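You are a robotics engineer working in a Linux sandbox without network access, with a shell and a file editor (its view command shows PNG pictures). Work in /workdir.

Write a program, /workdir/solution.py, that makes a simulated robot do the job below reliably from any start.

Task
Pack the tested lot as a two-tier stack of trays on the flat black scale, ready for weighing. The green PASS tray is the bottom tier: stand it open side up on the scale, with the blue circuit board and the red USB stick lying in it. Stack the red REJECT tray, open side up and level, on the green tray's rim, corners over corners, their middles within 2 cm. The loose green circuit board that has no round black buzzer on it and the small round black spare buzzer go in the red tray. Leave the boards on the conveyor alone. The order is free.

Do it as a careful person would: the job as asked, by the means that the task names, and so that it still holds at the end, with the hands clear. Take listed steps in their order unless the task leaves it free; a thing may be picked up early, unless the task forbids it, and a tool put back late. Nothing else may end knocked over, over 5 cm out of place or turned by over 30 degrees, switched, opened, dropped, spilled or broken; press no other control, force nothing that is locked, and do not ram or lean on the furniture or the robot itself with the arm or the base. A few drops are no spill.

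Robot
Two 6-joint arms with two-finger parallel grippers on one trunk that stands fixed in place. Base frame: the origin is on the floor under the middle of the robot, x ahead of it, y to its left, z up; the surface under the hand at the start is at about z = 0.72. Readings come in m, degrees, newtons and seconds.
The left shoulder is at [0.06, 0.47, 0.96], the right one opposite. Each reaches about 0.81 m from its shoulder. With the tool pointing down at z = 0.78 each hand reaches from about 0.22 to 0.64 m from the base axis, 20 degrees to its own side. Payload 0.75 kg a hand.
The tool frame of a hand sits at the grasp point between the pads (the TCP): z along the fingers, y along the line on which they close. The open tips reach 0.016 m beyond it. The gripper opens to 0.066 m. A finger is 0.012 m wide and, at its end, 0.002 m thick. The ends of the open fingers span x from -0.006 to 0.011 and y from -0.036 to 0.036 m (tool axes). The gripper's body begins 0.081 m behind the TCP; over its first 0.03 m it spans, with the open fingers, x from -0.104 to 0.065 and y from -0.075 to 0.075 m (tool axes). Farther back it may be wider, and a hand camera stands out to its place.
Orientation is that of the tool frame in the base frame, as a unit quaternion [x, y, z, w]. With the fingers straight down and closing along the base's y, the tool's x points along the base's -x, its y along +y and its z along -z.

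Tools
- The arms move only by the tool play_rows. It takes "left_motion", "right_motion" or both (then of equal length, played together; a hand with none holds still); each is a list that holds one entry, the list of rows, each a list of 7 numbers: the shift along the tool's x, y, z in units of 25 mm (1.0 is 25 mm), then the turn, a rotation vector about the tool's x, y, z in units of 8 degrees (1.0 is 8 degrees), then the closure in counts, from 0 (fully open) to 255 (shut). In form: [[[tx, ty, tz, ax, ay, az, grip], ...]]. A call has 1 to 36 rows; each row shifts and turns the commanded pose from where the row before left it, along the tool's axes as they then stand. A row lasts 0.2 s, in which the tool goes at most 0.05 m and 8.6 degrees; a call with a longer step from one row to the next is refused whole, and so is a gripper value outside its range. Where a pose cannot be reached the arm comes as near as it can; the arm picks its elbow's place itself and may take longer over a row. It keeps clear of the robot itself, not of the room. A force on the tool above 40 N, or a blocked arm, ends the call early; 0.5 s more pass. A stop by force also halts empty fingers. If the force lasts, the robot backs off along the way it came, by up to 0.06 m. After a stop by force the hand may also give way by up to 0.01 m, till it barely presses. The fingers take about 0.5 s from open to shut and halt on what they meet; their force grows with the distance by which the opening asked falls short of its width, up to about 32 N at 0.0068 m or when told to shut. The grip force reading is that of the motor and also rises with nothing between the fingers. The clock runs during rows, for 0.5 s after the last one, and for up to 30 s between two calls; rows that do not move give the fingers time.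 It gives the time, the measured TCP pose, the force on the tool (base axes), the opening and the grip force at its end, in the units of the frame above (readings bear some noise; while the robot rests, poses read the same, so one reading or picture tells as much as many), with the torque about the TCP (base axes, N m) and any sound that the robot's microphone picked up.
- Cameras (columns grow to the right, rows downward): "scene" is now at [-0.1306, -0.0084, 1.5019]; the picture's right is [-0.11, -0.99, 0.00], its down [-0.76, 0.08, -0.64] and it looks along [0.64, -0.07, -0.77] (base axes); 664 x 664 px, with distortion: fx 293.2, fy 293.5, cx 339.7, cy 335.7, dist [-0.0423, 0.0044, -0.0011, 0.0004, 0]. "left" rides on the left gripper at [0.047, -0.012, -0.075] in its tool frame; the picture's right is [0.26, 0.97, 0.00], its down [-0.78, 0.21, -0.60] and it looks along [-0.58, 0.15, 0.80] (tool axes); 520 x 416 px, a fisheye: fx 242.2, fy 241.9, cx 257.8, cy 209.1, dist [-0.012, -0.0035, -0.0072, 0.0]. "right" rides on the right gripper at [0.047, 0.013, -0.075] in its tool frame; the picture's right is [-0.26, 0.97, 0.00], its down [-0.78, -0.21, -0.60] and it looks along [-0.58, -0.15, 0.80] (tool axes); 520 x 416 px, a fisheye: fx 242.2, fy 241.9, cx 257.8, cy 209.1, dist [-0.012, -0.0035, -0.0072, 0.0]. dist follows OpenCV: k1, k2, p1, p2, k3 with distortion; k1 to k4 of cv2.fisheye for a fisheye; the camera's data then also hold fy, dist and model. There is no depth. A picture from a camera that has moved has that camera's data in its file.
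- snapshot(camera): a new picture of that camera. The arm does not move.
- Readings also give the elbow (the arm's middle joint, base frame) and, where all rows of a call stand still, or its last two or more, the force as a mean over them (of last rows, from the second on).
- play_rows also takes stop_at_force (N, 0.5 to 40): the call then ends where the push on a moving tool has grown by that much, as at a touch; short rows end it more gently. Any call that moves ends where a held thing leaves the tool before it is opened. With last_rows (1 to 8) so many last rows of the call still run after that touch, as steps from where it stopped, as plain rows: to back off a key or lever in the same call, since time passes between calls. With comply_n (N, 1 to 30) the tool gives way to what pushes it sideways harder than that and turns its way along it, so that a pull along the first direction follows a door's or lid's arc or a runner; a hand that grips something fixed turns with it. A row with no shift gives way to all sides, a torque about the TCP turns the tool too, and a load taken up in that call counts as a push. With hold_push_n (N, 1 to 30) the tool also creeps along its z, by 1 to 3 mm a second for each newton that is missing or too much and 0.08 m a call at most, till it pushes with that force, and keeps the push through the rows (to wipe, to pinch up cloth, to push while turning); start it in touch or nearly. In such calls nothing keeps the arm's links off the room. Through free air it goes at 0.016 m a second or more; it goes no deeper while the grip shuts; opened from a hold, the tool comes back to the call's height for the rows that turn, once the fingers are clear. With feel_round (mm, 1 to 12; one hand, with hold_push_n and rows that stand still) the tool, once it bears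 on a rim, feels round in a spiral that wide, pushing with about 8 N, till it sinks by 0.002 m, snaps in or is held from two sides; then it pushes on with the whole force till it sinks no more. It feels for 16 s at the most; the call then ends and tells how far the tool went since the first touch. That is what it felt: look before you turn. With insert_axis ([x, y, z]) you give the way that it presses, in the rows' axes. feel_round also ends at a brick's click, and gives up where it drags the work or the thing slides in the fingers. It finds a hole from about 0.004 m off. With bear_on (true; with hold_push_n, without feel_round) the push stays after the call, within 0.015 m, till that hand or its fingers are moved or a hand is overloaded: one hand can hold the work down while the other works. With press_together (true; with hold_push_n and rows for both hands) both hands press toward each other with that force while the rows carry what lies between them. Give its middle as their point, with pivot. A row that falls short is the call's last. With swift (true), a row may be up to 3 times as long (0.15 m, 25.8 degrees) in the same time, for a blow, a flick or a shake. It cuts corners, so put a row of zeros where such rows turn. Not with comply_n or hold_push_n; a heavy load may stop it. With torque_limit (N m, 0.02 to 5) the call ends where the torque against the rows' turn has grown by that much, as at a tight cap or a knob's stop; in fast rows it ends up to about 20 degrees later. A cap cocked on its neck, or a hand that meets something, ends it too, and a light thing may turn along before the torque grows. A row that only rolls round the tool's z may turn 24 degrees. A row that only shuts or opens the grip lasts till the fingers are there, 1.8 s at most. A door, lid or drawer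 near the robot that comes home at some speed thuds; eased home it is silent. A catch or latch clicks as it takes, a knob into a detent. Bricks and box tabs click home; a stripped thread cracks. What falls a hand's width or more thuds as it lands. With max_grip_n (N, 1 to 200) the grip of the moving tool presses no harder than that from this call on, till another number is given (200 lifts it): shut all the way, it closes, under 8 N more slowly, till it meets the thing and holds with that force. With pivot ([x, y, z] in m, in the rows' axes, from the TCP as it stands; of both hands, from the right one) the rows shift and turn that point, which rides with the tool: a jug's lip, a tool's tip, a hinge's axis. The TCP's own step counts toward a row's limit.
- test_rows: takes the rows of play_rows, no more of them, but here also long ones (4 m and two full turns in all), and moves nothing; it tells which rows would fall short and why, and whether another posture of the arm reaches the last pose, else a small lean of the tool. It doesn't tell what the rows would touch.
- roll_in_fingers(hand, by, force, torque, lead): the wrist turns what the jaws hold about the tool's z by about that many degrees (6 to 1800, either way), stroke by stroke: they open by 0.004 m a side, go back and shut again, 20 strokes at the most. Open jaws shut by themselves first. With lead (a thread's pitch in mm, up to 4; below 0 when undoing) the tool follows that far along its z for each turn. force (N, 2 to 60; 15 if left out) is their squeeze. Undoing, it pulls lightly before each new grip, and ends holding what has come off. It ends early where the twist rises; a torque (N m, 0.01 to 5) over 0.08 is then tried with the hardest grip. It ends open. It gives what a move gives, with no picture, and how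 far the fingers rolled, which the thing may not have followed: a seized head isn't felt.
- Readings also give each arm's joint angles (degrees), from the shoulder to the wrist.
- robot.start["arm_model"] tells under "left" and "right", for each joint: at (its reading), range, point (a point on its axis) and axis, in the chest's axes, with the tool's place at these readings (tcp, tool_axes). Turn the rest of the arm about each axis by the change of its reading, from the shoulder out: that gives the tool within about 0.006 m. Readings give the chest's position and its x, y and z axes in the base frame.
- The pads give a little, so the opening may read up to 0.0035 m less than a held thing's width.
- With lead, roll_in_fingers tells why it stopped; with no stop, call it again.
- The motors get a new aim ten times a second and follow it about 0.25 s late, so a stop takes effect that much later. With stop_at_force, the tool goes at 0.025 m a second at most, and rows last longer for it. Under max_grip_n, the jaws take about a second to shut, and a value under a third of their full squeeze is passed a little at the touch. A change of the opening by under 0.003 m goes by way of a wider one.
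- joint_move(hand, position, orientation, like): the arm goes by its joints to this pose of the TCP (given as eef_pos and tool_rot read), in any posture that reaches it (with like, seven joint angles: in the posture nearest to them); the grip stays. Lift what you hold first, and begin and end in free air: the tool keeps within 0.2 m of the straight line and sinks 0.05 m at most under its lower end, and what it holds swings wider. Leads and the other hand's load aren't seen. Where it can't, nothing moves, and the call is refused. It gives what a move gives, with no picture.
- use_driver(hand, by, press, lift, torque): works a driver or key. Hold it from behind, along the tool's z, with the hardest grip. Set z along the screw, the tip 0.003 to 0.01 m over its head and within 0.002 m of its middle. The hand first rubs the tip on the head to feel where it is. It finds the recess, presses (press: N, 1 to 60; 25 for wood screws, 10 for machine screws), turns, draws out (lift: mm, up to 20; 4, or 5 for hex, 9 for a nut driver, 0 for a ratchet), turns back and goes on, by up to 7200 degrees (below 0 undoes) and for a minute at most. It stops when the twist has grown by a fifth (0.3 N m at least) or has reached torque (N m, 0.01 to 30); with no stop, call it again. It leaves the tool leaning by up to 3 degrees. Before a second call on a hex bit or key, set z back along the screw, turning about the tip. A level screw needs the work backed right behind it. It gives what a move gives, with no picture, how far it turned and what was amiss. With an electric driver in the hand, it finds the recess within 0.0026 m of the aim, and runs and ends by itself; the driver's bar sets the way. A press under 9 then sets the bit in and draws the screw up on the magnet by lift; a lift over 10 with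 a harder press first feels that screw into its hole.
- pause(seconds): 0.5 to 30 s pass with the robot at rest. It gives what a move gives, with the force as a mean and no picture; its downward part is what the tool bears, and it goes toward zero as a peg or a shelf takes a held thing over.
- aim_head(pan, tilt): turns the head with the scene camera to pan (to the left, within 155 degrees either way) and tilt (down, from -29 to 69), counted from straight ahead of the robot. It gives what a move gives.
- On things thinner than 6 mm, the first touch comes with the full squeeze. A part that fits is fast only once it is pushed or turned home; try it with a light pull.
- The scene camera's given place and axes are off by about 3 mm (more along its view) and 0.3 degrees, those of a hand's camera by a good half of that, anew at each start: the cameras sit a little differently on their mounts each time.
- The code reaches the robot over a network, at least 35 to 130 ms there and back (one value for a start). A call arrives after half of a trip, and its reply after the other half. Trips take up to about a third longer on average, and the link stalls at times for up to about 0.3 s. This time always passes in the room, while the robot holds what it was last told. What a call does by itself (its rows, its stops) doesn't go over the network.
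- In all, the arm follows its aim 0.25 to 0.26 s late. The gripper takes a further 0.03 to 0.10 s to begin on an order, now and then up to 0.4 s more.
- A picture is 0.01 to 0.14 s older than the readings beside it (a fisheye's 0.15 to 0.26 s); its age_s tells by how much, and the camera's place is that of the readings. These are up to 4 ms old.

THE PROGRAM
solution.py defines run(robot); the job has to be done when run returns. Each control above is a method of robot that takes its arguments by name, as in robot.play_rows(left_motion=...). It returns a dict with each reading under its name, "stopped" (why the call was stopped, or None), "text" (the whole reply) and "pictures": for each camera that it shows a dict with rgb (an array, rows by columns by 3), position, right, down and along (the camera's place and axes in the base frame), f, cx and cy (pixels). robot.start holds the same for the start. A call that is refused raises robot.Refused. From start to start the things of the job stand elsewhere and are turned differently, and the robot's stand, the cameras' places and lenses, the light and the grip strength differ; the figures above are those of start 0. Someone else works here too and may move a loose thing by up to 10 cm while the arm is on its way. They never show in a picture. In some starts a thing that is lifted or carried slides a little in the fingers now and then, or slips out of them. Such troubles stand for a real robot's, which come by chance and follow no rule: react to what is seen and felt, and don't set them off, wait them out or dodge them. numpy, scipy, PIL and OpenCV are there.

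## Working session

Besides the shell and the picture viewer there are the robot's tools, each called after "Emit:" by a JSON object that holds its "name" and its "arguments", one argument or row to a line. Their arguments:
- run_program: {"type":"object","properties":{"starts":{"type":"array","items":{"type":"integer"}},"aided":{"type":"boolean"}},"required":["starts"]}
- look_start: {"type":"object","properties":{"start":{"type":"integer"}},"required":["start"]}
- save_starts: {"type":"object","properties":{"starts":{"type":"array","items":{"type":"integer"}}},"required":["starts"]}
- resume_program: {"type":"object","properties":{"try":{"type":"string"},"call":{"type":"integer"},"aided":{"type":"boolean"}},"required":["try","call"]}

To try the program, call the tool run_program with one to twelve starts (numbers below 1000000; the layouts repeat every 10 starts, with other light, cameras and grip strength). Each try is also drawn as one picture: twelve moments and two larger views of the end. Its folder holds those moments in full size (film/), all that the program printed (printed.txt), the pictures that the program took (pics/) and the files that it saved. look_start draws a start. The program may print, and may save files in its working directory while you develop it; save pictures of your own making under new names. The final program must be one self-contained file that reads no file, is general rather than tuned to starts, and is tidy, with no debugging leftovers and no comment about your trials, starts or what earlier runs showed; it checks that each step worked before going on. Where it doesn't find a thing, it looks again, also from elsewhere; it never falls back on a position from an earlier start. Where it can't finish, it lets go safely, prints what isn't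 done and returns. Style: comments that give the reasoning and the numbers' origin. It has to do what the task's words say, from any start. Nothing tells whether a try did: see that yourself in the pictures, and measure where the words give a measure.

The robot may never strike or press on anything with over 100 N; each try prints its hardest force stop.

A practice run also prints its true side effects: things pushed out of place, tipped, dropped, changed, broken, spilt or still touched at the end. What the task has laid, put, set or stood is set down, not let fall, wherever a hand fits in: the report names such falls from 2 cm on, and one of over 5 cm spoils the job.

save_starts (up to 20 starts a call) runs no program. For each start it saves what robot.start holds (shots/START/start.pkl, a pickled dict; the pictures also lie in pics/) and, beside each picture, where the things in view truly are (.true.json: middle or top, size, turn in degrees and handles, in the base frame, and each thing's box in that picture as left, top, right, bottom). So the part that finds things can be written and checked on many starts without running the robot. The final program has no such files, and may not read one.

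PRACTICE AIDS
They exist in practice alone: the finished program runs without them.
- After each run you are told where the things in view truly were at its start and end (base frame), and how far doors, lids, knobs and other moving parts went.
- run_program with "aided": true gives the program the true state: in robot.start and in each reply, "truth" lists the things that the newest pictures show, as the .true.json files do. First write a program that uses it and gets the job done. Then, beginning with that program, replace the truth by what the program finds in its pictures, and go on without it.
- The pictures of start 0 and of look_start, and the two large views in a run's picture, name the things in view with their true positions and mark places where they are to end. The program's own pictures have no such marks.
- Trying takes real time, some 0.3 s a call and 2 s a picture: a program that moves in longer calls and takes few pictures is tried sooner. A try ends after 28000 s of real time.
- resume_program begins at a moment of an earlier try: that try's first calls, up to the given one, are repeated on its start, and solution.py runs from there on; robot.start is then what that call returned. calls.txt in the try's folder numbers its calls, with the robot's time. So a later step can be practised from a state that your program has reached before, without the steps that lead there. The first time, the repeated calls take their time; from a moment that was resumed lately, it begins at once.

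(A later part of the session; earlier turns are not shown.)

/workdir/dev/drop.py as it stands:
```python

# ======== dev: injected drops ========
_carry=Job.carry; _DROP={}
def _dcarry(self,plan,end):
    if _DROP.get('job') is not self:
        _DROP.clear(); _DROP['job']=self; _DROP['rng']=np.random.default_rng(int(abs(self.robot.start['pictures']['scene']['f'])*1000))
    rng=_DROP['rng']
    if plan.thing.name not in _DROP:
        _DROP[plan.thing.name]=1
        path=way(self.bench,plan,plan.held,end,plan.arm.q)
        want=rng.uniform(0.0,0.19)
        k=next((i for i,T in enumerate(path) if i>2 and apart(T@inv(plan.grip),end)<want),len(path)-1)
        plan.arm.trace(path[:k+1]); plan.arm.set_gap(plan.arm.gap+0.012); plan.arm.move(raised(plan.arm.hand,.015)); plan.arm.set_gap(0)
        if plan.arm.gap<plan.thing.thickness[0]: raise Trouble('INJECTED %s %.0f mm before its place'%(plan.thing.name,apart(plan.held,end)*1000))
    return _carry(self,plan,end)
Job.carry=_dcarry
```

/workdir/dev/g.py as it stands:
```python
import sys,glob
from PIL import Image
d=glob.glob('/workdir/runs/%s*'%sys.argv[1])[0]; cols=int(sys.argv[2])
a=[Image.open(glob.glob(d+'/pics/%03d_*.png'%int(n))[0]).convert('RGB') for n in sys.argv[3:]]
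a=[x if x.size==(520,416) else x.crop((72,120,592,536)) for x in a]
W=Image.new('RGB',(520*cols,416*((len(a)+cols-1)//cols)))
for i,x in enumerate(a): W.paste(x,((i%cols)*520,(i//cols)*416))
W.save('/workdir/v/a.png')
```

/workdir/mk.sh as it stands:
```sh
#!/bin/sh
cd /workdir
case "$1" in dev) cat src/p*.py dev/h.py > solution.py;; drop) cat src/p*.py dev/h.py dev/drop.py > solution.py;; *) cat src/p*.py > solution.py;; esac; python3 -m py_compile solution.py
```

```bash
cd /workdir; for d in runs/066*; do echo "== $d"; grep -E "TRUE MOVE|TROUBLE|CRAMPED|SOUGHT|ASTRAY|OVER|END" $d/log.txt | cut -c1-150; done
```

```text
== runs/066_start85111
[22] TROUBLE INJECTED green tray 194 mm before its place
[29] SOUGHT green tray None [ 3.1  7.2 -0.4  0.2  0.1] true tilt 0 z [0.72, 0.755]
[32] see left green tray True ASTRAY 0.93 1.00 [0.5 0.7] err [3.  7.4 0.1 0.4 0. ] shift [4.4 9.9 1.3] [ 1.   1.3 -3.8]
[116] TROUBLE INJECTED blue board 123 mm before its place
[123] SOUGHT blue board None [ 9.3  8.9  1.7 -0.9  3.9] true tilt 0 z [0.72, 0.733]
[128] see left blue board True ASTRAY 0.68 0.93 [2.5 2.3] err [ 8.   5.3 -0.8 -0.8  0. ]
[177] TROUBLE INJECTED red tray 141 mm before its place
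[185] SOUGHT red tray None [ 3.   9.2 30.8  0.4 21.6] true tilt 22 z [0.72, 0.812]
[188] see right red tray True ASTRAY 0.78 1.00 [0.3 0.7] err [ 2.8  9.8 29.1 -0.3 21.8] shift [ 4.8  3.1 -1.5] [-2.1 -1.5  2.3]
[279] TROUBLE INJECTED green board 327 mm before its place
[288] SOUGHT green board None [ 0.6 -0.3  0.  -1.7  0. ] true tilt 0 z [0.72, 0.732]
[327] END cpu 50 t 602.7 | buzzer [-42.   9.   4.  73.] tilt 0 | green tray [ 11.  -4.  18. -90.] tilt 0 | USB stick [43. -7.  4. 87.] tilt 0 | blue b
== runs/066_start85666
[18] TROUBLE a move was stopped in row 9 (left hand): the held thing left the tool; the commanded pose is now the measured one
[27] SOUGHT green tray None [12.9 -1.3  1.   0.7  0.5] true tilt 0 z [0.72, 0.755]
[30] see left green tray True ASTRAY 0.95 1.00 [0.5 0.7] err [10.9 -2.6  0.1  0.5  0. ] shift [ 9.1 -3.5  1.8] [-2.7  0.1 -0.1]
[63] TRUE MOVE usb stick [58. 43.  0.] tilt 0
[67] TROUBLE the USB stick is not where it was seen
[127] TROUBLE INJECTED blue board 133 mm before its place
[134] SOUGHT blue board None [ 3.1 -3.  10.4 -0.6 14.4] true tilt 13 z [0.719, 0.753]
[139] see left blue board True ASTRAY 0.66 0.96 [1.2 3. ] err [ 0.1 -2.2  7.7 -0.5 13. ]
[187] TROUBLE INJECTED red tray 247 mm before its place
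[197] SOUGHT red tray None [ 6.2 -5.  -0.  -0.6  0. ] true tilt 0 z [0.72, 0.755]
[298] TROUBLE INJECTED green board 201 mm before its place
[307] SOUGHT green board None [ 1.  -3.4  0.  -1.3  0. ] true tilt 0 z [0.72, 0.732]
[346] END cpu 48 t 645.7 | buzzer [-38.   9.   4.  45.] tilt 0 | green tray [  8.  -4.  18. -90.] tilt 0 | USB stick [-46.   6.   4. -90.] tilt 0 | bl
== runs/066_start85777
[21] TROUBLE INJECTED green tray 315 mm before its place
[29] SOUGHT green tray None [ 3.8 11.8 -0.2  0.9  0.4] true tilt 0 z [0.72, 0.755]
[32] see left green tray True ASTRAY 0.96 1.00 [0.7 0.5] err [ 1.9 11.9 -1.5  0.7  0. ] shift [ 2.6 11.5  2.1] [-1.3  1.5  2.5]
[113] TROUBLE a move was stopped in row 9 (left hand): the held thing left the tool; the commanded pose is now the measured one
[125] SOUGHT blue board None [-0.1  6.4 -0.  -0.   0. ] true tilt 0 z [0.72, 0.733]
[178] TROUBLE INJECTED red tray 246 mm before its place
[188] SOUGHT red tray None [ 1.3  9.9 -0.  -0.7  0. ] true tilt 0 z [0.72, 0.755]
[284] TROUBLE INJECTED green board 387 mm before its place
[293] SOUGHT green board None [-3.1 10.1  0.  -0.9  0. ] true tilt 0 z [0.72, 0.732]
[331] END cpu 40 t 591.5 | buzzer [-41.2  13.3   4.  -31. ] tilt 0 | green tray [13.  1. 18. 89.] tilt 0 | USB stick [-45.1   7.2   4.  -90. ] tilt 0 
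== runs/066_start85999
[21] TROUBLE INJECTED green tray 168 mm before its place
[28] SOUGHT green tray None [ 6.5 -1.3 10.5 -0.6  5.6] true tilt 6 z [0.72, 0.774]
[30] see left green tray True ASTRAY 0.91 1.00 [0.5 0.7] err [ 5.7 -2.2 10.  -0.5  6. ] shift [ 4.4 -3.7  1.4] [-0.9 -1.  -4.4]
[34] TRUE MOVE pass tray [  5.  61. -10.] tilt 0
[37] see left green tray True ASTRAY 0.78 1.00 [0.4 0.6] err [ 5.7 -0.2  0.   0.1  0. ] shift [ 4.4 -3.7  1.4] [-0.9 -1.  -4.4]
[40] see left green tray True ASTRAY 0.80 1.00 [0.5 0.7] err [ 5.  -0.7  0.4  0.1  0. ] shift [ 4.4 -3.7  1.4] [-0.9 -1.  -4.4]
[124] TROUBLE INJECTED blue board 232 mm before its place
[136] SOUGHT blue board None [ 0.7 -2.7  0.  -0.8  0. ] true tilt 0 z [0.72, 0.733]
[190] TROUBLE INJECTED red tray 227 mm before its place
[200] SOUGHT red tray None [ 4.5 -3.5 -0.  -0.2  0. ] true tilt 0 z [0.72, 0.755]
[301] TROUBLE INJECTED green board 213 mm before its place
[310] SOUGHT green board None [-0.5 -1.8  0.  -0.7  0. ] true tilt 0 z [0.72, 0.732]
[345] END cpu 48 t 656.9 | buzzer [-37. -16.   4.  88.] tilt 0 | green tray [ 12.  -3.  18. -90.] tilt 0 | USB stick [44.  4.  4. 90.] tilt 0 | blue b
```

```bash
cd /workdir; ./mk.sh; cp solution.py dev/final_v7.py; awk 'length>120' solution.py | wc -l; wc -l solution.py; python3 -m pyflakes solution.py 2>&1 | head; grep -n -i -E "truth|pickle|open\(|debug|todo:|trial" solution.py | head
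```

```text
0
1827 solution.py
python3.13: No module named pyflakes
```

Emit:
{"name": "run_program", "arguments": {
  "starts": [96000,96111,96222,96333,96444,96555,96666,96777,96888,96999]
}}

```text
start 96000: the program ran to its end; ended at 385 s after 237 calls; force stops 0; side effects: none; picture: runs/067_start96000/film.png
truly, at the start (base frame, m): pass tray middle [0.38, 0.102, 0.737], turned -90.0 degrees; kitchen scale pan top [0.428, -0.098, 0.738], turned -90.0 degrees; circuit board middle [0.546, 0.141, 0.727], turned -89.0 degrees; pass tray top [0.38, 0.102, 0.723], turned -90.0 degrees; usb stick middle [0.474, -0.226, 0.724], turned 5.0 degrees; reject tray middle [0.378, -0.402, 0.737], turned -90.0 degrees; circuit board without a buzzer middle [0.337, 0.368, 0.726], turned -82.0 degrees; reject tray top [0.378, -0.402, 0.723], turned -90.0 degrees; kitchen scale tare button middle [0.324, -0.153, 0.739], slid to -0.0 (shut 0.0, open 0.002); kitchen scale middle [0.41, -0.098, 0.729], turned -90.0 degrees; number five board carrier middle [0.63, -0.048, 0.733], turned 0.0 degrees; black stop button middle [0.6, 0.33, 0.779], slid to -0.0 (shut 0.0, open 0.005)
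truly, at the end (base frame, m): pass tray middle [0.421, -0.093, 0.755], turned -87.0 degrees; kitchen scale pan top [0.428, -0.098, 0.738], turned -90.0 degrees; pass tray top [0.421, -0.093, 0.741], turned -87.0 degrees; reject tray middle [0.419, -0.094, 0.79], turned -87.0 degrees; circuit board without a buzzer middle [0.419, -0.073, 0.783], turned 3.0 degrees; reject tray top [0.419, -0.094, 0.776], turned -87.0 degrees; spare buzzer middle [0.433, -0.13, 0.782], turned -37.0 degrees; kitchen scale tare button middle [0.324, -0.153, 0.739], slid to -0.0 (shut 0.0, open 0.002); station selector middle [0.6, 0.455, 0.784], turned to 60.0 degrees (shut 0.0, open 120.0); green start button middle [0.6, 0.39, 0.779], slid to -0.0 (shut 0.0, open 0.005); speed dial middle [0.6, 0.525, 0.784], turned to 60.0 degrees (shut 0.0, open 120.0); black stop button middle [0.6, 0.33, 0.779], slid to -0.0 (shut 0.0, open 0.005); kitchen scale middle [0.41, -0.098, 0.729], turned -90.0 degrees; direction switch middle [0.6, 0.595, 0.784], turned to 90.0 degrees (shut 0.0, open 90.0)
truly, parts that move: kitchen scale tare button slides from 0 (shut) to 2 (open) mm: -0 at the start, -0 to -0 on the way, -0 at the end; black stop button slides from 0 (shut) to 5 (open) mm: -0 at the start, -0 to -0 on the way, -0 at the end; station selector turns from 0 (shut) to 120 (open) degrees: 60 at the start, 60 to 60 on the way, 60 at the end; green start button slides from 0 (shut) to 5 (open) mm: -0 at the start, -0 to -0 on the way, -0 at the end; speed dial turns from 0 (shut) to 120 (open) degrees: 60 at the start, 60 to 60 on the way, 60 at the end; direction switch turns from 0 (shut) to 90 (open) degrees: 90 at the start, 90 to 90 on the way, 90 at the end; red emergency stop slides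 from 0 (shut) to 8 (open) mm: 0 at the start, 0 to 0 on the way, 0 at the end; right near clamp jaw slides from 0 (shut) to 60 (open) mm: 0.3 at the start, 0.3 to 0.3 on the way, 0.3 at the end

start 96111: the program ran to its end; ended at 392 s after 215 calls; force stops 0; side effects: none; picture: runs/067_start96111/film.png
truly, at the start (base frame, m): pass tray middle [0.354, 0.275, 0.737], turned -91.0 degrees; kitchen scale pan top [0.428, 0.056, 0.738], turned -90.0 degrees; circuit board middle [0.486, 0.192, 0.727], turned 86.0 degrees; pass tray top [0.354, 0.275, 0.723], turned -91.0 degrees; usb stick middle [0.46, -0.325, 0.724], turned -70.0 degrees; reject tray middle [0.35, -0.175, 0.737], turned -90.0 degrees; circuit board without a buzzer middle [0.341, 0.479, 0.726], turned 156.0 degrees; reject tray top [0.35, -0.175, 0.723], turned -90.0 degrees; spare buzzer middle [0.465, -0.251, 0.725], turned -47.0 degrees; kitchen scale tare button middle [0.324, 0.001, 0.739], slid to -0.0 (shut 0.0, open 0.002); kitchen scale middle [0.41, 0.056, 0.729], turned -90.0 degrees; black stop button middle [0.6, 0.33, 0.779], slid to -0.0 (shut 0.0, open 0.005); green start button middle [0.6, 0.39, 0.779], slid to -0.0 (shut 0.0, open 0.005); station selector middle [0.6, 0.455, 0.784], turned to 60.0 degrees (shut 0.0, open 120.0); red emergency stop middle [0.695, 0.335, 0.799], slid to 0.0 (shut 0.0, open 0.008); number five board carrier middle [0.63, 0.106, 0.733], turned 0.0 degrees
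truly, at the end (base frame, m): pass tray middle [0.425, 0.055, 0.755], turned -91.0 degrees; kitchen scale pan top [0.428, 0.056, 0.738], turned -90.0 degrees; pass tray top [0.425, 0.055, 0.741], turned -91.0 degrees; reject tray middle [0.424, 0.055, 0.79], turned -90.0 degrees; circuit board without a buzzer middle [0.427, 0.074, 0.783], turned 179.0 degrees; reject tray top [0.424, 0.055, 0.776], turned -90.0 degrees; spare buzzer middle [0.414, 0.016, 0.782], turned -18.0 degrees; station selector middle [0.6, 0.455, 0.784], turned to 60.0 degrees (shut 0.0, open 120.0); green start button middle [0.6, 0.39, 0.779], slid to -0.0 (shut 0.0, open 0.005); speed dial middle [0.6, 0.525, 0.784], turned to 60.0 degrees (shut 0.0, open 120.0); black stop button middle [0.6, 0.33, 0.779], slid to -0.0 (shut 0.0, open 0.005); direction switch middle [0.6, 0.595, 0.784], turned to 90.0 degrees (shut 0.0, open 90.0)
truly, parts that move: kitchen scale tare button slides from 0 (shut) to 2 (open) mm: -0 at the start, -0 to -0 on the way, -0 at the end; black stop button slides from 0 (shut) to 5 (open) mm: -0 at the start, -0 to -0 on the way, -0 at the end; green start button slides from 0 (shut) to 5 (open) mm: -0 at the start, -0 to -0 on the way, -0 at the end; station selector turns from 0 (shut) to 120 (open) degrees: 60 at the start, 60 to 60 on the way, 60 at the end; red emergency stop slides from 0 (shut) to 8 (open) mm: 0 at the start, 0 to 0 on the way, 0 at the end; speed dial turns from 0 (shut) to 120 (open) degrees: 60 at the start, 60 to 60 on the way, 60 at the end; direction switch turns from 0 (shut) to 90 (open) degrees: 90 at the start, 90 to 90 on the way, 90 at the end; main switch turns from 0 (shut) to 90 (open) degrees: 90 at the start, 90 to 90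 on the way, 90 at the end

start 96222: the program ran to its end; ended at 452 s after 255 calls; force stops 0; side effects: none; picture: runs/067_start96222/film.png
truly, at the start (base frame, m): pass tray middle [0.294, 0.134, 0.737], turned -89.0 degrees; kitchen scale pan top [0.378, -0.082, 0.738], turned -90.0 degrees; circuit board middle [0.457, 0.101, 0.727], turned 148.0 degrees; pass tray top [0.294, 0.134, 0.723], turned -89.0 degrees; usb stick middle [0.575, -0.283, 0.724], turned -105.0 degrees; reject tray middle [0.365, -0.406, 0.737], turned -90.0 degrees; circuit board without a buzzer middle [0.407, 0.346, 0.726], turned -90.0 degrees; reject tray top [0.365, -0.406, 0.723], turned -90.0 degrees; spare buzzer middle [0.565, -0.17, 0.725], turned -38.0 degrees; kitchen scale tare button middle [0.274, -0.137, 0.739], slid to -0.0 (shut 0.0, open 0.002); kitchen scale middle [0.36, -0.082, 0.729], turned -90.0 degrees; black stop button middle [0.55, 0.28, 0.779], slid to -0.0 (shut 0.0, open 0.005); green start button middle [0.55, 0.34, 0.779], slid to -0.0 (shut 0.0, open 0.005); red emergency stop middle [0.645, 0.285, 0.799], slid to 0.0 (shut 0.0, open 0.008); number five board carrier middle [0.58, -0.032, 0.733], turned 0.0 degrees; right switch lead middle [0.724, -0.283, 0.853]
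truly, at the end (base frame, m): pass tray middle [0.372, -0.08, 0.755], turned -91.0 degrees; kitchen scale pan top [0.378, -0.082, 0.738], turned -90.0 degrees; pass tray top [0.372, -0.08, 0.741], turned -91.0 degrees; reject tray middle [0.372, -0.078, 0.79], turned 89.0 degrees; circuit board without a buzzer middle [0.373, -0.059, 0.783], turned 179.0 degrees; reject tray top [0.372, -0.078, 0.776], turned 89.0 degrees; spare buzzer middle [0.385, -0.119, 0.782], turned -30.0 degrees; station selector middle [0.55, 0.405, 0.784], turned to 60.0 degrees (shut 0.0, open 120.0); speed dial middle [0.55, 0.475, 0.784], turned to 60.0 degrees (shut 0.0, open 120.0); direction switch middle [0.55, 0.545, 0.784], turned to 90.0 degrees (shut 0.0, open 90.0); green start button middle [0.55, 0.34, 0.779], slid to -0.0 (shut 0.0, open 0.005); kitchen scale tare button middle [0.274, -0.137, 0.739], slid to -0.0 (shut 0.0, open 0.002); black stop button middle [0.55, 0.28, 0.779], slid to -0.0 (shut 0.0, open 0.005); kitchen scale middle [0.36, -0.082, 0.729], turned -90.0 degrees; red emergency stop middle [0.645, 0.285, 0.799], slid to 0.0 (shut 0.0, open 0.008); blue spot switch middle [0.645, 0.615, 0.784], turned to 90.0 degrees (shut 0.0, open 90.0)
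truly, parts that move: kitchen scale tare button slides from 0 (shut) to 2 (open) mm: -0 at the start, -0 to -0 on the way, -0 at the end; black stop button slides from 0 (shut) to 5 (open) mm: -0 at the start, -0 to -0 on the way, -0 at the end; green start button slides from 0 (shut) to 5 (open) mm: -0 at the start, -0 to -0 on the way, -0 at the end; red emergency stop slides from 0 (shut) to 8 (open) mm: 0 at the start, 0 to 0 on the way, 0 at the end; speed dial turns from 0 (shut) to 120 (open) degrees: 60 at the start, 60 to 60 on the way, 60 at the end; station selector turns from 0 (shut) to 120 (open) degrees: 60 at the start, 60 to 60 on the way, 60 at the end; direction switch turns from 0 (shut) to 90 (open) degrees: 90 at the start, 90 to 90 on the way, 90 at the end; main switch turns from 0 (shut) to 90 (open) degrees: 90 at the start, 90 to 90 on the way, 90 at the end
Trying again, as the fingers missed the buzzer.

start 96333: the program ran to its end; ended at 394 s after 229 calls; force stops 0; side effects: none; picture: runs/067_start96333/film.png
truly, at the start (base frame, m): pass tray middle [0.294, 0.219, 0.737], turned 76.0 degrees; kitchen scale pan top [0.378, 0.023, 0.738], turned -90.0 degrees; circuit board middle [0.45, 0.228, 0.727], turned 155.0 degrees; pass tray top [0.294, 0.219, 0.723], turned 76.0 degrees; usb stick middle [0.375, -0.301, 0.724], turned 65.0 degrees; reject tray middle [0.3, -0.158, 0.737], turned -90.0 degrees; circuit board without a buzzer middle [0.392, 0.421, 0.726], turned -134.0 degrees; reject tray top [0.3, -0.158, 0.723], turned -90.0 degrees; black stop button middle [0.55, 0.28, 0.779], slid to -0.0 (shut 0.0, open 0.005); green start button middle [0.55, 0.34, 0.779], slid to -0.0 (shut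 0.0, open 0.005); station selector middle [0.55, 0.405, 0.784], turned to 60.0 degrees (shut 0.0, open 120.0); red emergency stop middle [0.645, 0.285, 0.799], slid to 0.0 (shut 0.0, open 0.008); speed dial middle [0.55, 0.475, 0.784], turned to 60.0 degrees (shut 0.0, open 120.0); kitchen scale tare button middle [0.274, -0.032, 0.739], slid to -0.0 (shut 0.0, open 0.002); kitchen scale middle [0.36, 0.023, 0.729], turned -90.0 degrees; left switch lead middle [0.724, 0.217, 0.853]
truly, at the end (base frame, m): pass tray middle [0.369, 0.017, 0.755], turned 90.0 degrees; kitchen scale pan top [0.378, 0.023, 0.738], turned -90.0 degrees; pass tray top [0.369, 0.017, 0.741], turned 90.0 degrees; reject tray middle [0.371, 0.017, 0.79], turned -90.0 degrees; circuit board without a buzzer middle [0.371, 0.039, 0.783], turned 179.0 degrees; reject tray top [0.371, 0.017, 0.776], turned -90.0 degrees; spare buzzer middle [0.359, -0.023, 0.782], turned 105.0 degrees; station selector middle [0.55, 0.405, 0.784], turned to 60.0 degrees (shut 0.0, open 120.0); speed dial middle [0.55, 0.475, 0.784], turned to 60.0 degrees (shut 0.0, open 120.0); direction switch middle [0.55, 0.545, 0.784], turned to 90.0 degrees (shut 0.0, open 90.0); green start button middle [0.55, 0.34, 0.779], slid to -0.0 (shut 0.0, open 0.005); black stop button middle [0.55, 0.28, 0.779], slid to -0.0 (shut 0.0, open 0.005); red emergency stop middle [0.645, 0.285, 0.799], slid to 0.0 (shut 0.0, open 0.008); kitchen scale tare button middle [0.274, -0.032, 0.739], slid to -0.0 (shut 0.0, open 0.002); blue spot switch middle [0.645, 0.615, 0.784], turned to 90.0 degrees (shut 0.0, open 90.0)
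truly, parts that move: black stop button slides from 0 (shut) to 5 (open) mm: -0 at the start, -0 to -0 on the way, -0 at the end; green start button slides from 0 (shut) to 5 (open) mm: -0 at the start, -0 to -0 on the way, -0 at the end; station selector turns from 0 (shut) to 120 (open) degrees: 60 at the start, 60 to 60 on the way, 60 at the end; red emergency stop slides from 0 (shut) to 8 (open) mm: 0 at the start, 0 to 0 on the way, 0 at the end; speed dial turns from 0 (shut) to 120 (open) degrees: 60 at the start, 60 to 60 on the way, 60 at the end; kitchen scale tare button slides from 0 (shut) to 2 (open) mm: -0 at the start, -0 to -0 on the way, -0 at the end; direction switch turns from 0 (shut) to 90 (open) degrees: 90 at the start, 90 to 90 on the way, 90 at the end; main switch turns from 0 (shut) to 90 (open) degrees: 90 at the start, 90 to 90 on the way, 90 at the end

start 96444: the program ran to its end; ended at 413 s after 247 calls; force stops 0; side effects: none; picture: runs/067_start96444/film.png
truly, at the start (base frame, m): pass tray middle [0.38, 0.154, 0.737], turned -90.0 degrees; kitchen scale pan top [0.428, -0.046, 0.738], turned -90.0 degrees; circuit board middle [0.495, 0.171, 0.727], turned 0.0 degrees; pass tray top [0.38, 0.154, 0.723], turned -90.0 degrees; usb stick middle [0.571, -0.342, 0.724], turned 155.0 degrees; reject tray middle [0.36, -0.314, 0.737], turned -90.0 degrees; circuit board without a buzzer middle [0.414, 0.321, 0.726], turned 144.0 degrees; reject tray top [0.36, -0.314, 0.723], turned -90.0 degrees; spare buzzer middle [0.55, -0.109, 0.725], turned -87.0 degrees; kitchen scale tare button middle [0.324, -0.101, 0.739], slid to -0.0 (shut 0.0, open 0.002); kitchen scale middle [0.41, -0.046,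 0.729], turned -90.0 degrees; number five board carrier middle [0.63, 0.004, 0.733], turned 0.0 degrees; black stop button middle [0.6, 0.33, 0.779], slid to -0.0 (shut 0.0, open 0.005); right switch lead middle [0.774, -0.233, 0.853]; right cylinder cable middle [0.782, -0.191, 0.851]; green start button middle [0.6, 0.39, 0.779], slid to -0.0 (shut 0.0, open 0.005)
truly, at the end (base frame, m): pass tray middle [0.42, -0.048, 0.755], turned -90.0 degrees; kitchen scale pan top [0.428, -0.046, 0.738], turned -90.0 degrees; pass tray top [0.42, -0.048, 0.741], turned -90.0 degrees; reject tray middle [0.42, -0.048, 0.79], turned -90.0 degrees; circuit board without a buzzer middle [0.426, -0.029, 0.783], turned -180.0 degrees; reject tray top [0.42, -0.048, 0.776], turned -90.0 degrees; spare buzzer middle [0.434, -0.088, 0.782], turned -84.0 degrees; kitchen scale tare button middle [0.324, -0.101, 0.739], slid to -0.0 (shut 0.0, open 0.002); station selector middle [0.6, 0.455, 0.784], turned to 60.0 degrees (shut 0.0, open 120.0); green start button middle [0.6, 0.39, 0.779], slid to -0.0 (shut 0.0, open 0.005); speed dial middle [0.6, 0.525, 0.784], turned to 60.0 degrees (shut 0.0, open 120.0); black stop button middle [0.6, 0.33, 0.779], slid to -0.0 (shut 0.0, open 0.005); direction switch middle [0.6, 0.595, 0.784], turned to 90.0 degrees (shut 0.0, open 90.0); kitchen scale middle [0.41, -0.046, 0.729], turned -90.0 degrees; main switch middle [0.6, 0.665, 0.784], turned to 90.0 degrees (shut 0.0, open 90.0)
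truly, parts that move: kitchen scale tare button slides from 0 (shut) to 2 (open) mm: -0 at the start, -0 to -0 on the way, -0 at the end; black stop button slides from 0 (shut) to 5 (open) mm: -0 at the start, -0 to -0 on the way, -0 at the end; green start button slides from 0 (shut) to 5 (open) mm: -0 at the start, -0 to -0 on the way, -0 at the end; station selector turns from 0 (shut) to 120 (open) degrees: 60 at the start, 60 to 60 on the way, 60 at the end; speed dial turns from 0 (shut) to 120 (open) degrees: 60 at the start, 60 to 60 on the way, 60 at the end; direction switch turns from 0 (shut) to 90 (open) degrees: 90 at the start, 90 to 90 on the way, 90 at the end; red emergency stop slides from 0 (shut) to 8 (open) mm: 0 at the start, 0 to 0 on the way, 0 at the end; main switch turns from 0 (shut) to 90 (open) degrees: 90 at the start, 90 to 90 on the way, 90 at the end
Trying again, as the buzzer is not where it was seen.

start 96555: the program ran to its end; ended at 375 s after 219 calls; force stops 0; side effects: none; picture: runs/067_start96555/film.png
truly, at the start (base frame, m): pass tray middle [0.304, 0.098, 0.737], turned -175.0 degrees; kitchen scale pan top [0.378, -0.09, 0.738], turned -90.0 degrees; circuit board middle [0.526, 0.157, 0.727], turned 91.0 degrees; pass tray top [0.304, 0.098, 0.723], turned -175.0 degrees; usb stick middle [0.496, -0.336, 0.724], turned -40.0 degrees; reject tray middle [0.331, -0.336, 0.737], turned -90.0 degrees; circuit board without a buzzer middle [0.305, 0.235, 0.726], turned -52.0 degrees; reject tray top [0.331, -0.336, 0.723], turned -90.0 degrees; spare buzzer middle [0.45, -0.24, 0.725], turned 177.0 degrees; right switch lead middle [0.724, -0.233, 0.853]; right fibre loop middle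 [0.74, -0.29, 0.829]; right cylinder cable middle [0.732, -0.191, 0.851]; right second amplifier lead middle [0.742, -0.384, 0.822]; black stop button middle [0.55, 0.33, 0.779], slid to -0.0 (shut 0.0, open 0.005); right near clamp jaw middle [0.789, -0.215, 0.87], slid to 0.0003 (shut 0.0, open 0.06); kitchen scale middle [0.36, -0.09, 0.729], turned -90.0 degrees
truly, at the end (base frame, m): pass tray middle [0.369, -0.089, 0.755], turned -91.0 degrees; kitchen scale pan top [0.378, -0.09, 0.738], turned -90.0 degrees; pass tray top [0.369, -0.089, 0.741], turned -91.0 degrees; reject tray middle [0.369, -0.088, 0.79], turned -91.0 degrees; circuit board without a buzzer middle [0.373, -0.07, 0.783], turned -1.0 degrees; reject tray top [0.369, -0.088, 0.776], turned -91.0 degrees; spare buzzer middle [0.359, -0.127, 0.782], turned -154.0 degrees; station selector middle [0.55, 0.455, 0.784], turned to 60.0 degrees (shut 0.0, open 120.0); green start button middle [0.55, 0.39, 0.779], slid to -0.0 (shut 0.0, open 0.005); speed dial middle [0.55, 0.525, 0.784], turned to 60.0 degrees (shut 0.0, open 120.0); kitchen scale tare button middle [0.274, -0.145, 0.739], slid to -0.0 (shut 0.0, open 0.002); black stop button middle [0.55, 0.33, 0.779], slid to -0.0 (shut 0.0, open 0.005); kitchen scale middle [0.36, -0.09, 0.729], turned -90.0 degrees; main switch middle [0.55, 0.665, 0.784], turned to 90.0 degrees (shut 0.0, open 90.0); red emergency stop middle [0.645, 0.335, 0.799], slid to 0.0 (shut 0.0, open 0.008)
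truly, parts that move: black stop button slides from 0 (shut) to 5 (open) mm: -0 at the start, -0 to -0 on the way, -0 at the end; right near clamp jaw slides from 0 (shut) to 60 (open) mm: 0.3 at the start, 0.3 to 0.3 on the way, 0.3 at the end; station selector turns from 0 (shut) to 120 (open) degrees: 60 at the start, 60 to 60 on the way, 60 at the end; green start button slides from 0 (shut) to 5 (open) mm: -0 at the start, -0 to -0 on the way, -0 at the end; speed dial turns from 0 (shut) to 120 (open) degrees: 60 at the start, 60 to 60 on the way, 60 at the end; kitchen scale tare button slides from 0 (shut) to 2 (open) mm: -0 at the start, -0 to -0 on the way, -0 at the end; direction switch turns from 0 (shut) to 90 (open) degrees: 90 at the start, 90 to 90 on the way, 90 at the end; red emergency stop slides from 0 (shut) to 8 (open) mm: 0 at the start, 0 to 0 on the way, 0 at the end

start 96666: the program ran to its end; ended at 408 s after 231 calls; force stops 0; side effects: none; picture: runs/067_start96666/film.png
truly, at the start (base frame, m): pass tray middle [0.383, 0.231, 0.737], turned 100.0 degrees; kitchen scale pan top [0.428, 0.041, 0.738], turned -90.0 degrees; circuit board middle [0.546, 0.221, 0.727], turned 145.0 degrees; pass tray top [0.383, 0.231, 0.723], turned 100.0 degrees; usb stick middle [0.52, -0.351, 0.724], turned -8.0 degrees; reject tray middle [0.377, -0.272, 0.737], turned -90.0 degrees; circuit board without a buzzer middle [0.473, 0.396, 0.726], turned -7.0 degrees; reject tray top [0.377, -0.272, 0.723], turned -90.0 degrees; spare buzzer middle [0.526, -0.144, 0.725], turned 100.0 degrees; kitchen scale tare button middle [0.324, -0.014, 0.739], slid to -0.0 (shut 0.0, open 0.002); black stop button middle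 [0.6, 0.33, 0.779], slid to -0.0 (shut 0.0, open 0.005); green start button middle [0.6, 0.39, 0.779], slid to -0.0 (shut 0.0, open 0.005); kitchen scale middle [0.41, 0.041, 0.729], turned -90.0 degrees; station selector middle [0.6, 0.455, 0.784], turned to 60.0 degrees (shut 0.0, open 120.0); red emergency stop middle [0.695, 0.335, 0.799], slid to 0.0 (shut 0.0, open 0.008); left switch lead middle [0.774, 0.267, 0.853]
truly, at the end (base frame, m): pass tray middle [0.422, 0.041, 0.755], turned 90.0 degrees; kitchen scale pan top [0.428, 0.041, 0.738], turned -90.0 degrees; pass tray top [0.422, 0.041, 0.741], turned 90.0 degrees; reject tray middle [0.422, 0.04, 0.79], turned -90.0 degrees; circuit board without a buzzer middle [0.423, 0.06, 0.783], turned 1.0 degrees; reject tray top [0.422, 0.04, 0.776], turned -90.0 degrees; spare buzzer middle [0.413, 0.002, 0.782], turned 133.0 degrees; station selector middle [0.6, 0.455, 0.784], turned to 60.0 degrees (shut 0.0, open 120.0); green start button middle [0.6, 0.39, 0.779], slid to -0.0 (shut 0.0, open 0.005); speed dial middle [0.6, 0.525, 0.784], turned to 60.0 degrees (shut 0.0, open 120.0); black stop button middle [0.6, 0.33, 0.779], slid to -0.0 (shut 0.0, open 0.005); direction switch middle [0.6, 0.595, 0.784], turned to 90.0 degrees (shut 0.0, open 90.0); kitchen scale tare button middle [0.324, -0.014, 0.739], slid to -0.0 (shut 0.0, open 0.002); red emergency stop middle [0.695, 0.335, 0.799], slid to 0.0 (shut 0.0, open 0.008)
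truly, parts that move: kitchen scale tare button slides from 0 (shut) to 2 (open) mm: -0 at the start, -0 to -0 on the way, -0 at the end; black stop button slides from 0 (shut) to 5 (open) mm: -0 at the start, -0 to -0 on the way, -0 at the end; green start button slides from 0 (shut) to 5 (open) mm: -0 at the start, -0 to -0 on the way, -0 at the end; station selector turns from 0 (shut) to 120 (open) degrees: 60 at the start, 60 to 60 on the way, 60 at the end; red emergency stop slides from 0 (shut) to 8 (open) mm: 0 at the start, 0 to 0 on the way, 0 at the end; speed dial turns from 0 (shut) to 120 (open) degrees: 60 at the start, 60 to 60 on the way, 60 at the end; direction switch turns from 0 (shut) to 90 (open) degrees: 90 at the start, 90 to 90 on the way, 90 at the end; main switch turns from 0 (shut) to 90 (open) degrees: 90 at the start, 90 to 90 on the way, 90 at the end

start 96777: the program ran to its end; ended at 412 s after 233 calls; force stops 0; side effects: none; picture: runs/067_start96777/film.png
truly, at the start (base frame, m): pass tray middle [0.363, 0.213, 0.737], turned -174.0 degrees; kitchen scale pan top [0.378, -0.116, 0.738], turned -90.0 degrees; circuit board middle [0.468, 0.099, 0.727], turned 90.0 degrees; pass tray top [0.363, 0.213, 0.723], turned -174.0 degrees; usb stick middle [0.514, -0.249, 0.724], turned -29.0 degrees; reject tray middle [0.346, -0.367, 0.737], turned -90.0 degrees; circuit board without a buzzer middle [0.368, 0.357, 0.726], turned 174.0 degrees; reject tray top [0.346, -0.367, 0.723], turned -90.0 degrees; spare buzzer middle [0.462, -0.26, 0.725], turned 29.0 degrees; kitchen scale tare button middle [0.274, -0.171, 0.739], slid to -0.0 (shut 0.0, open 0.002); kitchen scale middle [0.36, -0.116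, 0.729], turned -90.0 degrees; black stop button middle [0.55, 0.28, 0.779], slid to -0.0 (shut 0.0, open 0.005); number five board carrier middle [0.58, -0.066, 0.733], turned 0.0 degrees; green start button middle [0.55, 0.34, 0.779], slid to -0.0 (shut 0.0, open 0.005); right switch lead middle [0.724, -0.283, 0.853]; right cylinder cable middle [0.732, -0.241, 0.851]
truly, at the end (base frame, m): pass tray middle [0.371, -0.113, 0.755], turned 89.0 degrees; kitchen scale pan top [0.378, -0.116, 0.738], turned -90.0 degrees; pass tray top [0.371, -0.113, 0.741], turned 89.0 degrees; reject tray middle [0.371, -0.112, 0.79], turned 89.0 degrees; circuit board without a buzzer middle [0.374, -0.091, 0.783], turned 179.0 degrees; reject tray top [0.371, -0.112, 0.776], turned 89.0 degrees; spare buzzer middle [0.362, -0.151, 0.782], turned 58.0 degrees; kitchen scale tare button middle [0.274, -0.171, 0.739], slid to -0.0 (shut 0.0, open 0.002); station selector middle [0.55, 0.405, 0.784], turned to 60.0 degrees (shut 0.0, open 120.0); speed dial middle [0.55, 0.475, 0.784], turned to 60.0 degrees (shut 0.0, open 120.0); green start button middle [0.55, 0.34, 0.779], slid to -0.0 (shut 0.0, open 0.005); direction switch middle [0.55, 0.545, 0.784], turned to 90.0 degrees (shut 0.0, open 90.0); black stop button middle [0.55, 0.28, 0.779], slid to -0.0 (shut 0.0, open 0.005); kitchen scale middle [0.36, -0.116, 0.729], turned -90.0 degrees; red emergency stop middle [0.645, 0.285, 0.799], slid to 0.0 (shut 0.0, open 0.008); blue spot switch middle [0.645, 0.615, 0.784], turned to 90.0 degrees (shut 0.0, open 90.0)
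truly, parts that move: kitchen scale tare button slides from 0 (shut) to 2 (open) mm: -0 at the start, -0 to -0 on the way, -0 at the end; black stop button slides from 0 (shut) to 5 (open) mm: -0 at the start, -0 to -0 on the way, -0 at the end; green start button slides from 0 (shut) to 5 (open) mm: -0 at the start, -0 to -0 on the way, -0 at the end; station selector turns from 0 (shut) to 120 (open) degrees: 60 at the start, 60 to 60 on the way, 60 at the end; speed dial turns from 0 (shut) to 120 (open) degrees: 60 at the start, 60 to 60 on the way, 60 at the end; direction switch turns from 0 (shut) to 90 (open) degrees: 90 at the start, 90 to 90 on the way, 90 at the end; red emergency stop slides from 0 (shut) to 8 (open) mm: 0 at the start, 0 to 0 on the way, 0 at the end; right near clamp jaw slides from 0 (shut) to 60 (open) mm: 0.3 at the start, 0.3 to 0.3 on the way, 0.3 at the end

start 96888: the program ran to its end; ended at 408 s after 240 calls; force stops 0; side effects: none; picture: runs/067_start96888/film.png
truly, at the start (base frame, m): pass tray middle [0.298, 0.158, 0.737], turned 100.0 degrees; kitchen scale pan top [0.407, -0.05, 0.738], turned -90.0 degrees; circuit board middle [0.483, 0.155, 0.727], turned 113.0 degrees; pass tray top [0.298, 0.158, 0.723], turned 100.0 degrees; usb stick middle [0.465, -0.292, 0.724], turned -174.0 degrees; reject tray middle [0.299, -0.365, 0.737], turned -90.0 degrees; circuit board without a buzzer middle [0.455, 0.359, 0.726], turned -85.0 degrees; reject tray top [0.299, -0.365, 0.723], turned -90.0 degrees; spare buzzer middle [0.537, -0.135, 0.725], turned 171.0 degrees; kitchen scale tare button middle [0.303, -0.105, 0.739], slid to -0.0 (shut 0.0, open 0.002); kitchen scale middle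 [0.389, -0.05, 0.729], turned -90.0 degrees; black stop button middle [0.55, 0.28, 0.779], slid to -0.0 (shut 0.0, open 0.005); right switch lead middle [0.724, -0.283, 0.853]; right cylinder cable middle [0.732, -0.241, 0.851]; green start button middle [0.55, 0.34, 0.779], slid to -0.0 (shut 0.0, open 0.005); number five board carrier middle [0.609, 0.0, 0.733], turned 0.0 degrees
truly, at the end (base frame, m): pass tray middle [0.395, -0.05, 0.755], turned 89.0 degrees; kitchen scale pan top [0.407, -0.05, 0.738], turned -90.0 degrees; pass tray top [0.395, -0.05, 0.741], turned 89.0 degrees; reject tray middle [0.396, -0.05, 0.79], turned 89.0 degrees; circuit board without a buzzer middle [0.4, -0.028, 0.783], turned 180.0 degrees; reject tray top [0.396, -0.05, 0.776], turned 89.0 degrees; spare buzzer middle [0.41, -0.089, 0.782], turned 170.0 degrees; speed dial middle [0.55, 0.475, 0.784], turned to 60.0 degrees (shut 0.0, open 120.0); station selector middle [0.55, 0.405, 0.784], turned to 60.0 degrees (shut 0.0, open 120.0); direction switch middle [0.55, 0.545, 0.784], turned to 90.0 degrees (shut 0.0, open 90.0); green start button middle [0.55, 0.34, 0.779], slid to -0.0 (shut 0.0, open 0.005); black stop button middle [0.55, 0.28, 0.779], slid to -0.0 (shut 0.0, open 0.005); kitchen scale tare button middle [0.303, -0.105, 0.739], slid to -0.0 (shut 0.0, open 0.002); red emergency stop middle [0.645, 0.285, 0.799], slid to 0.0 (shut 0.0, open 0.008); blue spot switch middle [0.645, 0.615, 0.784], turned to 90.0 degrees (shut 0.0, open 90.0); kitchen scale middle [0.389, -0.05, 0.729], turned -90.0 degrees
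truly, parts that move: kitchen scale tare button slides from 0 (shut) to 2 (open) mm: -0 at the start, -0 to -0 on the way, -0 at the end; black stop button slides from 0 (shut) to 5 (open) mm: -0 at the start, -0 to -0 on the way, -0 at the end; green start button slides from 0 (shut) to 5 (open) mm: -0 at the start, -0 to -0 on the way, -0 at the end; station selector turns from 0 (shut) to 120 (open) degrees: 60 at the start, 60 to 60 on the way, 60 at the end; speed dial turns from 0 (shut) to 120 (open) degrees: 60 at the start, 60 to 60 on the way, 60 at the end; direction switch turns from 0 (shut) to 90 (open) degrees: 90 at the start, 90 to 90 on the way, 90 at the end; main switch turns from 0 (shut) to 90 (open) degrees: 90 at the start, 90 to 90 on the way, 90 at the end; red emergency stop slides from 0 (shut) to 8 (open) mm: 0 at the start, 0 to 0 on the way, 0 at the end

start 96999: the program ran to its end; ended at 386 s after 222 calls; force stops 0; side effects: none; picture: runs/067_start96999/film.png
truly, at the start (base frame, m): pass tray middle [0.347, 0.221, 0.737], turned -107.0 degrees; kitchen scale pan top [0.395, 0.0, 0.738], turned -90.0 degrees; circuit board middle [0.597, 0.196, 0.727], turned -130.0 degrees; pass tray top [0.347, 0.221, 0.723], turned -107.0 degrees; usb stick middle [0.568, -0.347, 0.724], turned 168.0 degrees; reject tray middle [0.36, -0.296, 0.737], turned -90.0 degrees; circuit board without a buzzer middle [0.477, 0.331, 0.726], turned 7.0 degrees; reject tray top [0.36, -0.296, 0.723], turned -90.0 degrees; spare buzzer middle [0.401, -0.111, 0.725], turned 0.0 degrees; black stop button middle [0.6, 0.33, 0.779], slid to -0.0 (shut 0.0, open 0.005); green start button middle [0.6, 0.39, 0.779], slid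 to -0.0 (shut 0.0, open 0.005); station selector middle [0.6, 0.455, 0.784], turned to 60.0 degrees (shut 0.0, open 120.0); red emergency stop middle [0.695, 0.335, 0.799], slid to 0.0 (shut 0.0, open 0.008); kitchen scale tare button middle [0.291, -0.055, 0.739], slid to -0.0 (shut 0.0, open 0.002); kitchen scale middle [0.377, 0.0, 0.729], turned -90.0 degrees; speed dial middle [0.6, 0.525, 0.784], turned to 60.0 degrees (shut 0.0, open 120.0)
truly, at the end (base frame, m): pass tray middle [0.386, 0.003, 0.755], turned -90.0 degrees; kitchen scale pan top [0.395, 0.0, 0.738], turned -90.0 degrees; pass tray top [0.386, 0.003, 0.741], turned -90.0 degrees; reject tray middle [0.386, 0.003, 0.79], turned -90.0 degrees; circuit board without a buzzer middle [0.385, 0.024, 0.783], turned 0.0 degrees; reject tray top [0.386, 0.003, 0.776], turned -90.0 degrees; spare buzzer middle [0.401, -0.036, 0.782], turned -2.0 degrees; station selector middle [0.6, 0.455, 0.784], turned to 60.0 degrees (shut 0.0, open 120.0); green start button middle [0.6, 0.39, 0.779], slid to -0.0 (shut 0.0, open 0.005); speed dial middle [0.6, 0.525, 0.784], turned to 60.0 degrees (shut 0.0, open 120.0); black stop button middle [0.6, 0.33, 0.779], slid to -0.0 (shut 0.0, open 0.005); direction switch middle [0.6, 0.595, 0.784], turned to 90.0 degrees (shut 0.0, open 90.0); kitchen scale tare button middle [0.291, -0.055, 0.739], slid to -0.0 (shut 0.0, open 0.002); red emergency stop middle [0.695, 0.335, 0.799], slid to 0.0 (shut 0.0, open 0.008)
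truly, parts that move: black stop button slides from 0 (shut) to 5 (open) mm: -0 at the start, -0 to -0 on the way, -0 at the end; green start button slides from 0 (shut) to 5 (open) mm: -0 at the start, -0 to -0 on the way, -0 at the end; station selector turns from 0 (shut) to 120 (open) degrees: 60 at the start, 60 to 60 on the way, 60 at the end; red emergency stop slides from 0 (shut) to 8 (open) mm: 0 at the start, 0 to 0 on the way, 0 at the end; kitchen scale tare button slides from 0 (shut) to 2 (open) mm: -0 at the start, -0 to -0 on the way, -0 at the end; speed dial turns from 0 (shut) to 120 (open) degrees: 60 at the start, 60 to 60 on the way, 60 at the end; direction switch turns from 0 (shut) to 90 (open) degrees: 90 at the start, 90 to 90 on the way, 90 at the end; main switch turns from 0 (shut) to 90 (open) degrees: 90 at the start, 90 to 90 on the way, 90 at the end
```

```bash
cd /workdir/dev; python3 proof.py 067
```

```text
(no output)
```

View /workdir/v/a.png

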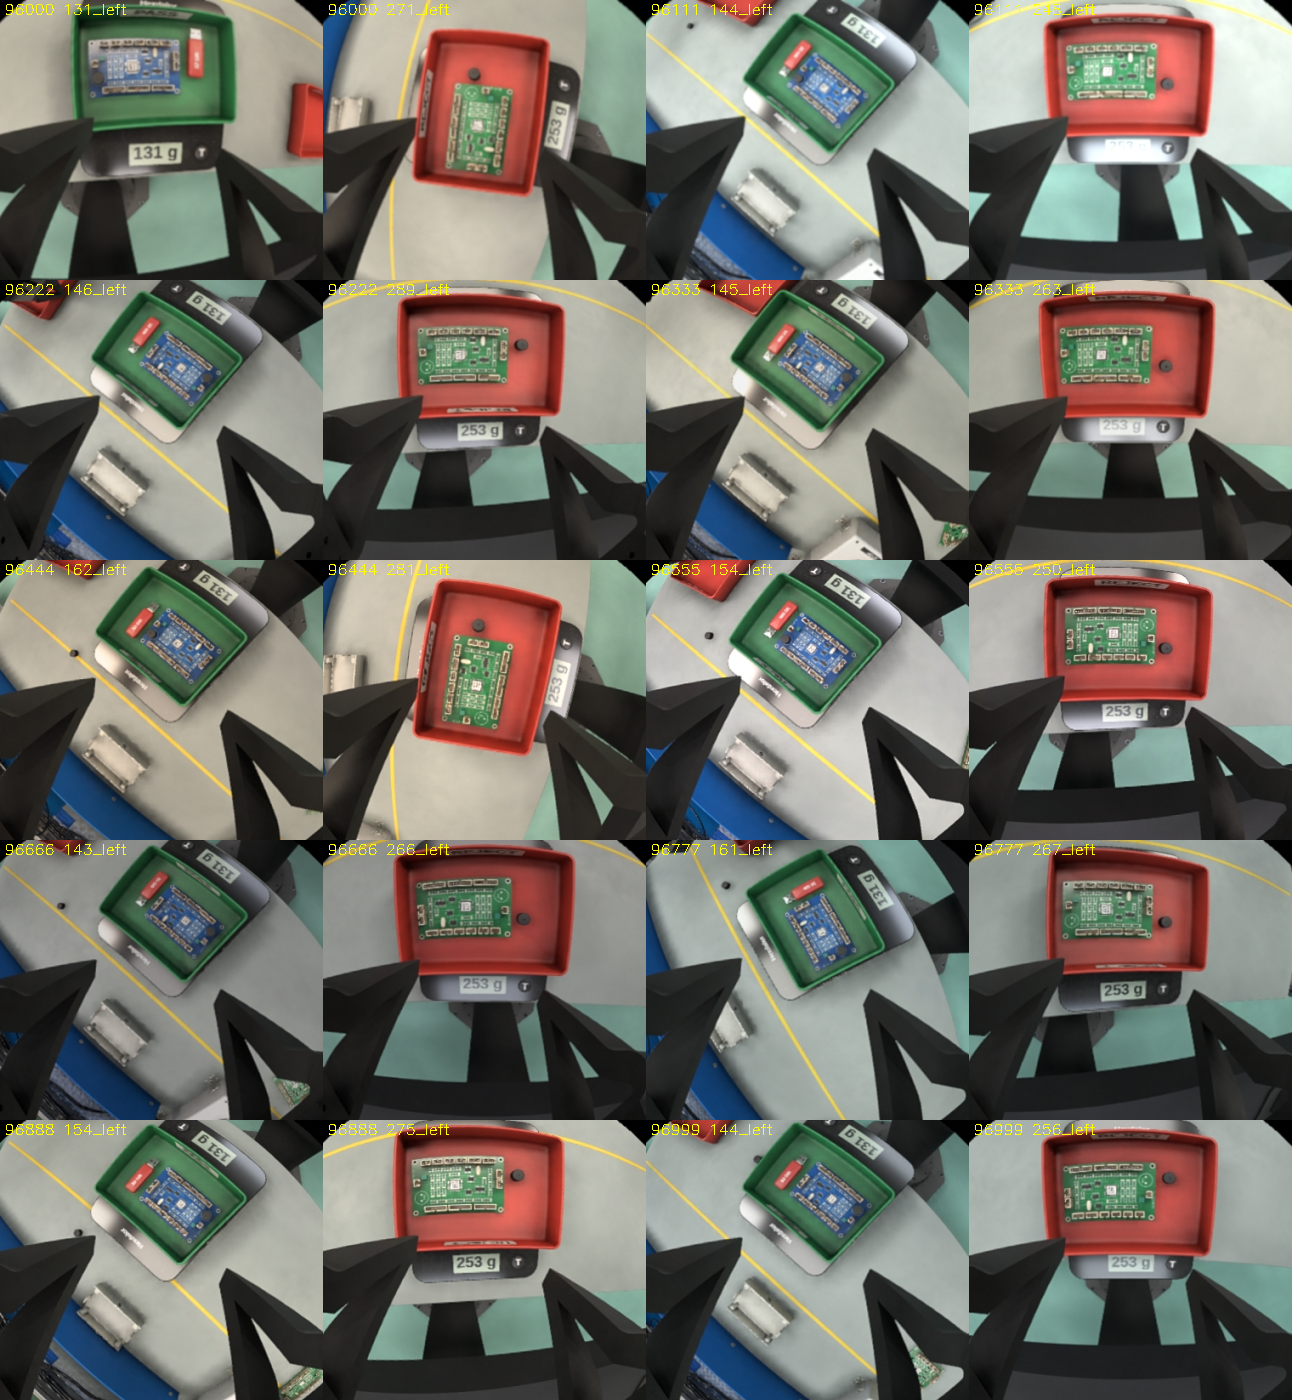

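```bash
cd /workdir; for s in 96222 96444; do ls runs/067_start$s/pics | grep png | sed 's/.png//' | tail -28 | tr '\n' ' '; echo; done
```

```text
146_left 150_left 152_left 154_left 164_left 171_left 173_scene 175_right 178_right 180_right 185_right 189_right 192_right 203_right 210_scene 212_right 215_right 217_right 228_right 231_right 249_right 251_scene 254_left 257_left 260_left 273_left 289_left 292_scene 
143_left 146_scene 149_right 155_right 162_left 164_left 166_left 168_left 175_left 178_left 181_left 183_left 193_left 199_left 201_scene 204_right 208_right 210_right 218_right 222_right 239_right 242_scene 244_left 247_left 249_left 263_left 281_left 284_scene 
```

```bash
cd /workdir; ls runs/067_start96444/pics | grep png | sed 's/.png//' | head -22 | tr '\n' ' '; python3 dev/g.py 067_start96222 3 180 185 189 192 203 215
```

```text
000_left 000_right 000_scene 007_scene 011_right 016_right 018_right 023_right 028_scene 032_left 037_left 045_left 062_scene 065_right 069_right 071_right 086_right 100_right 103_scene 106_left 109_left 111_left 
```

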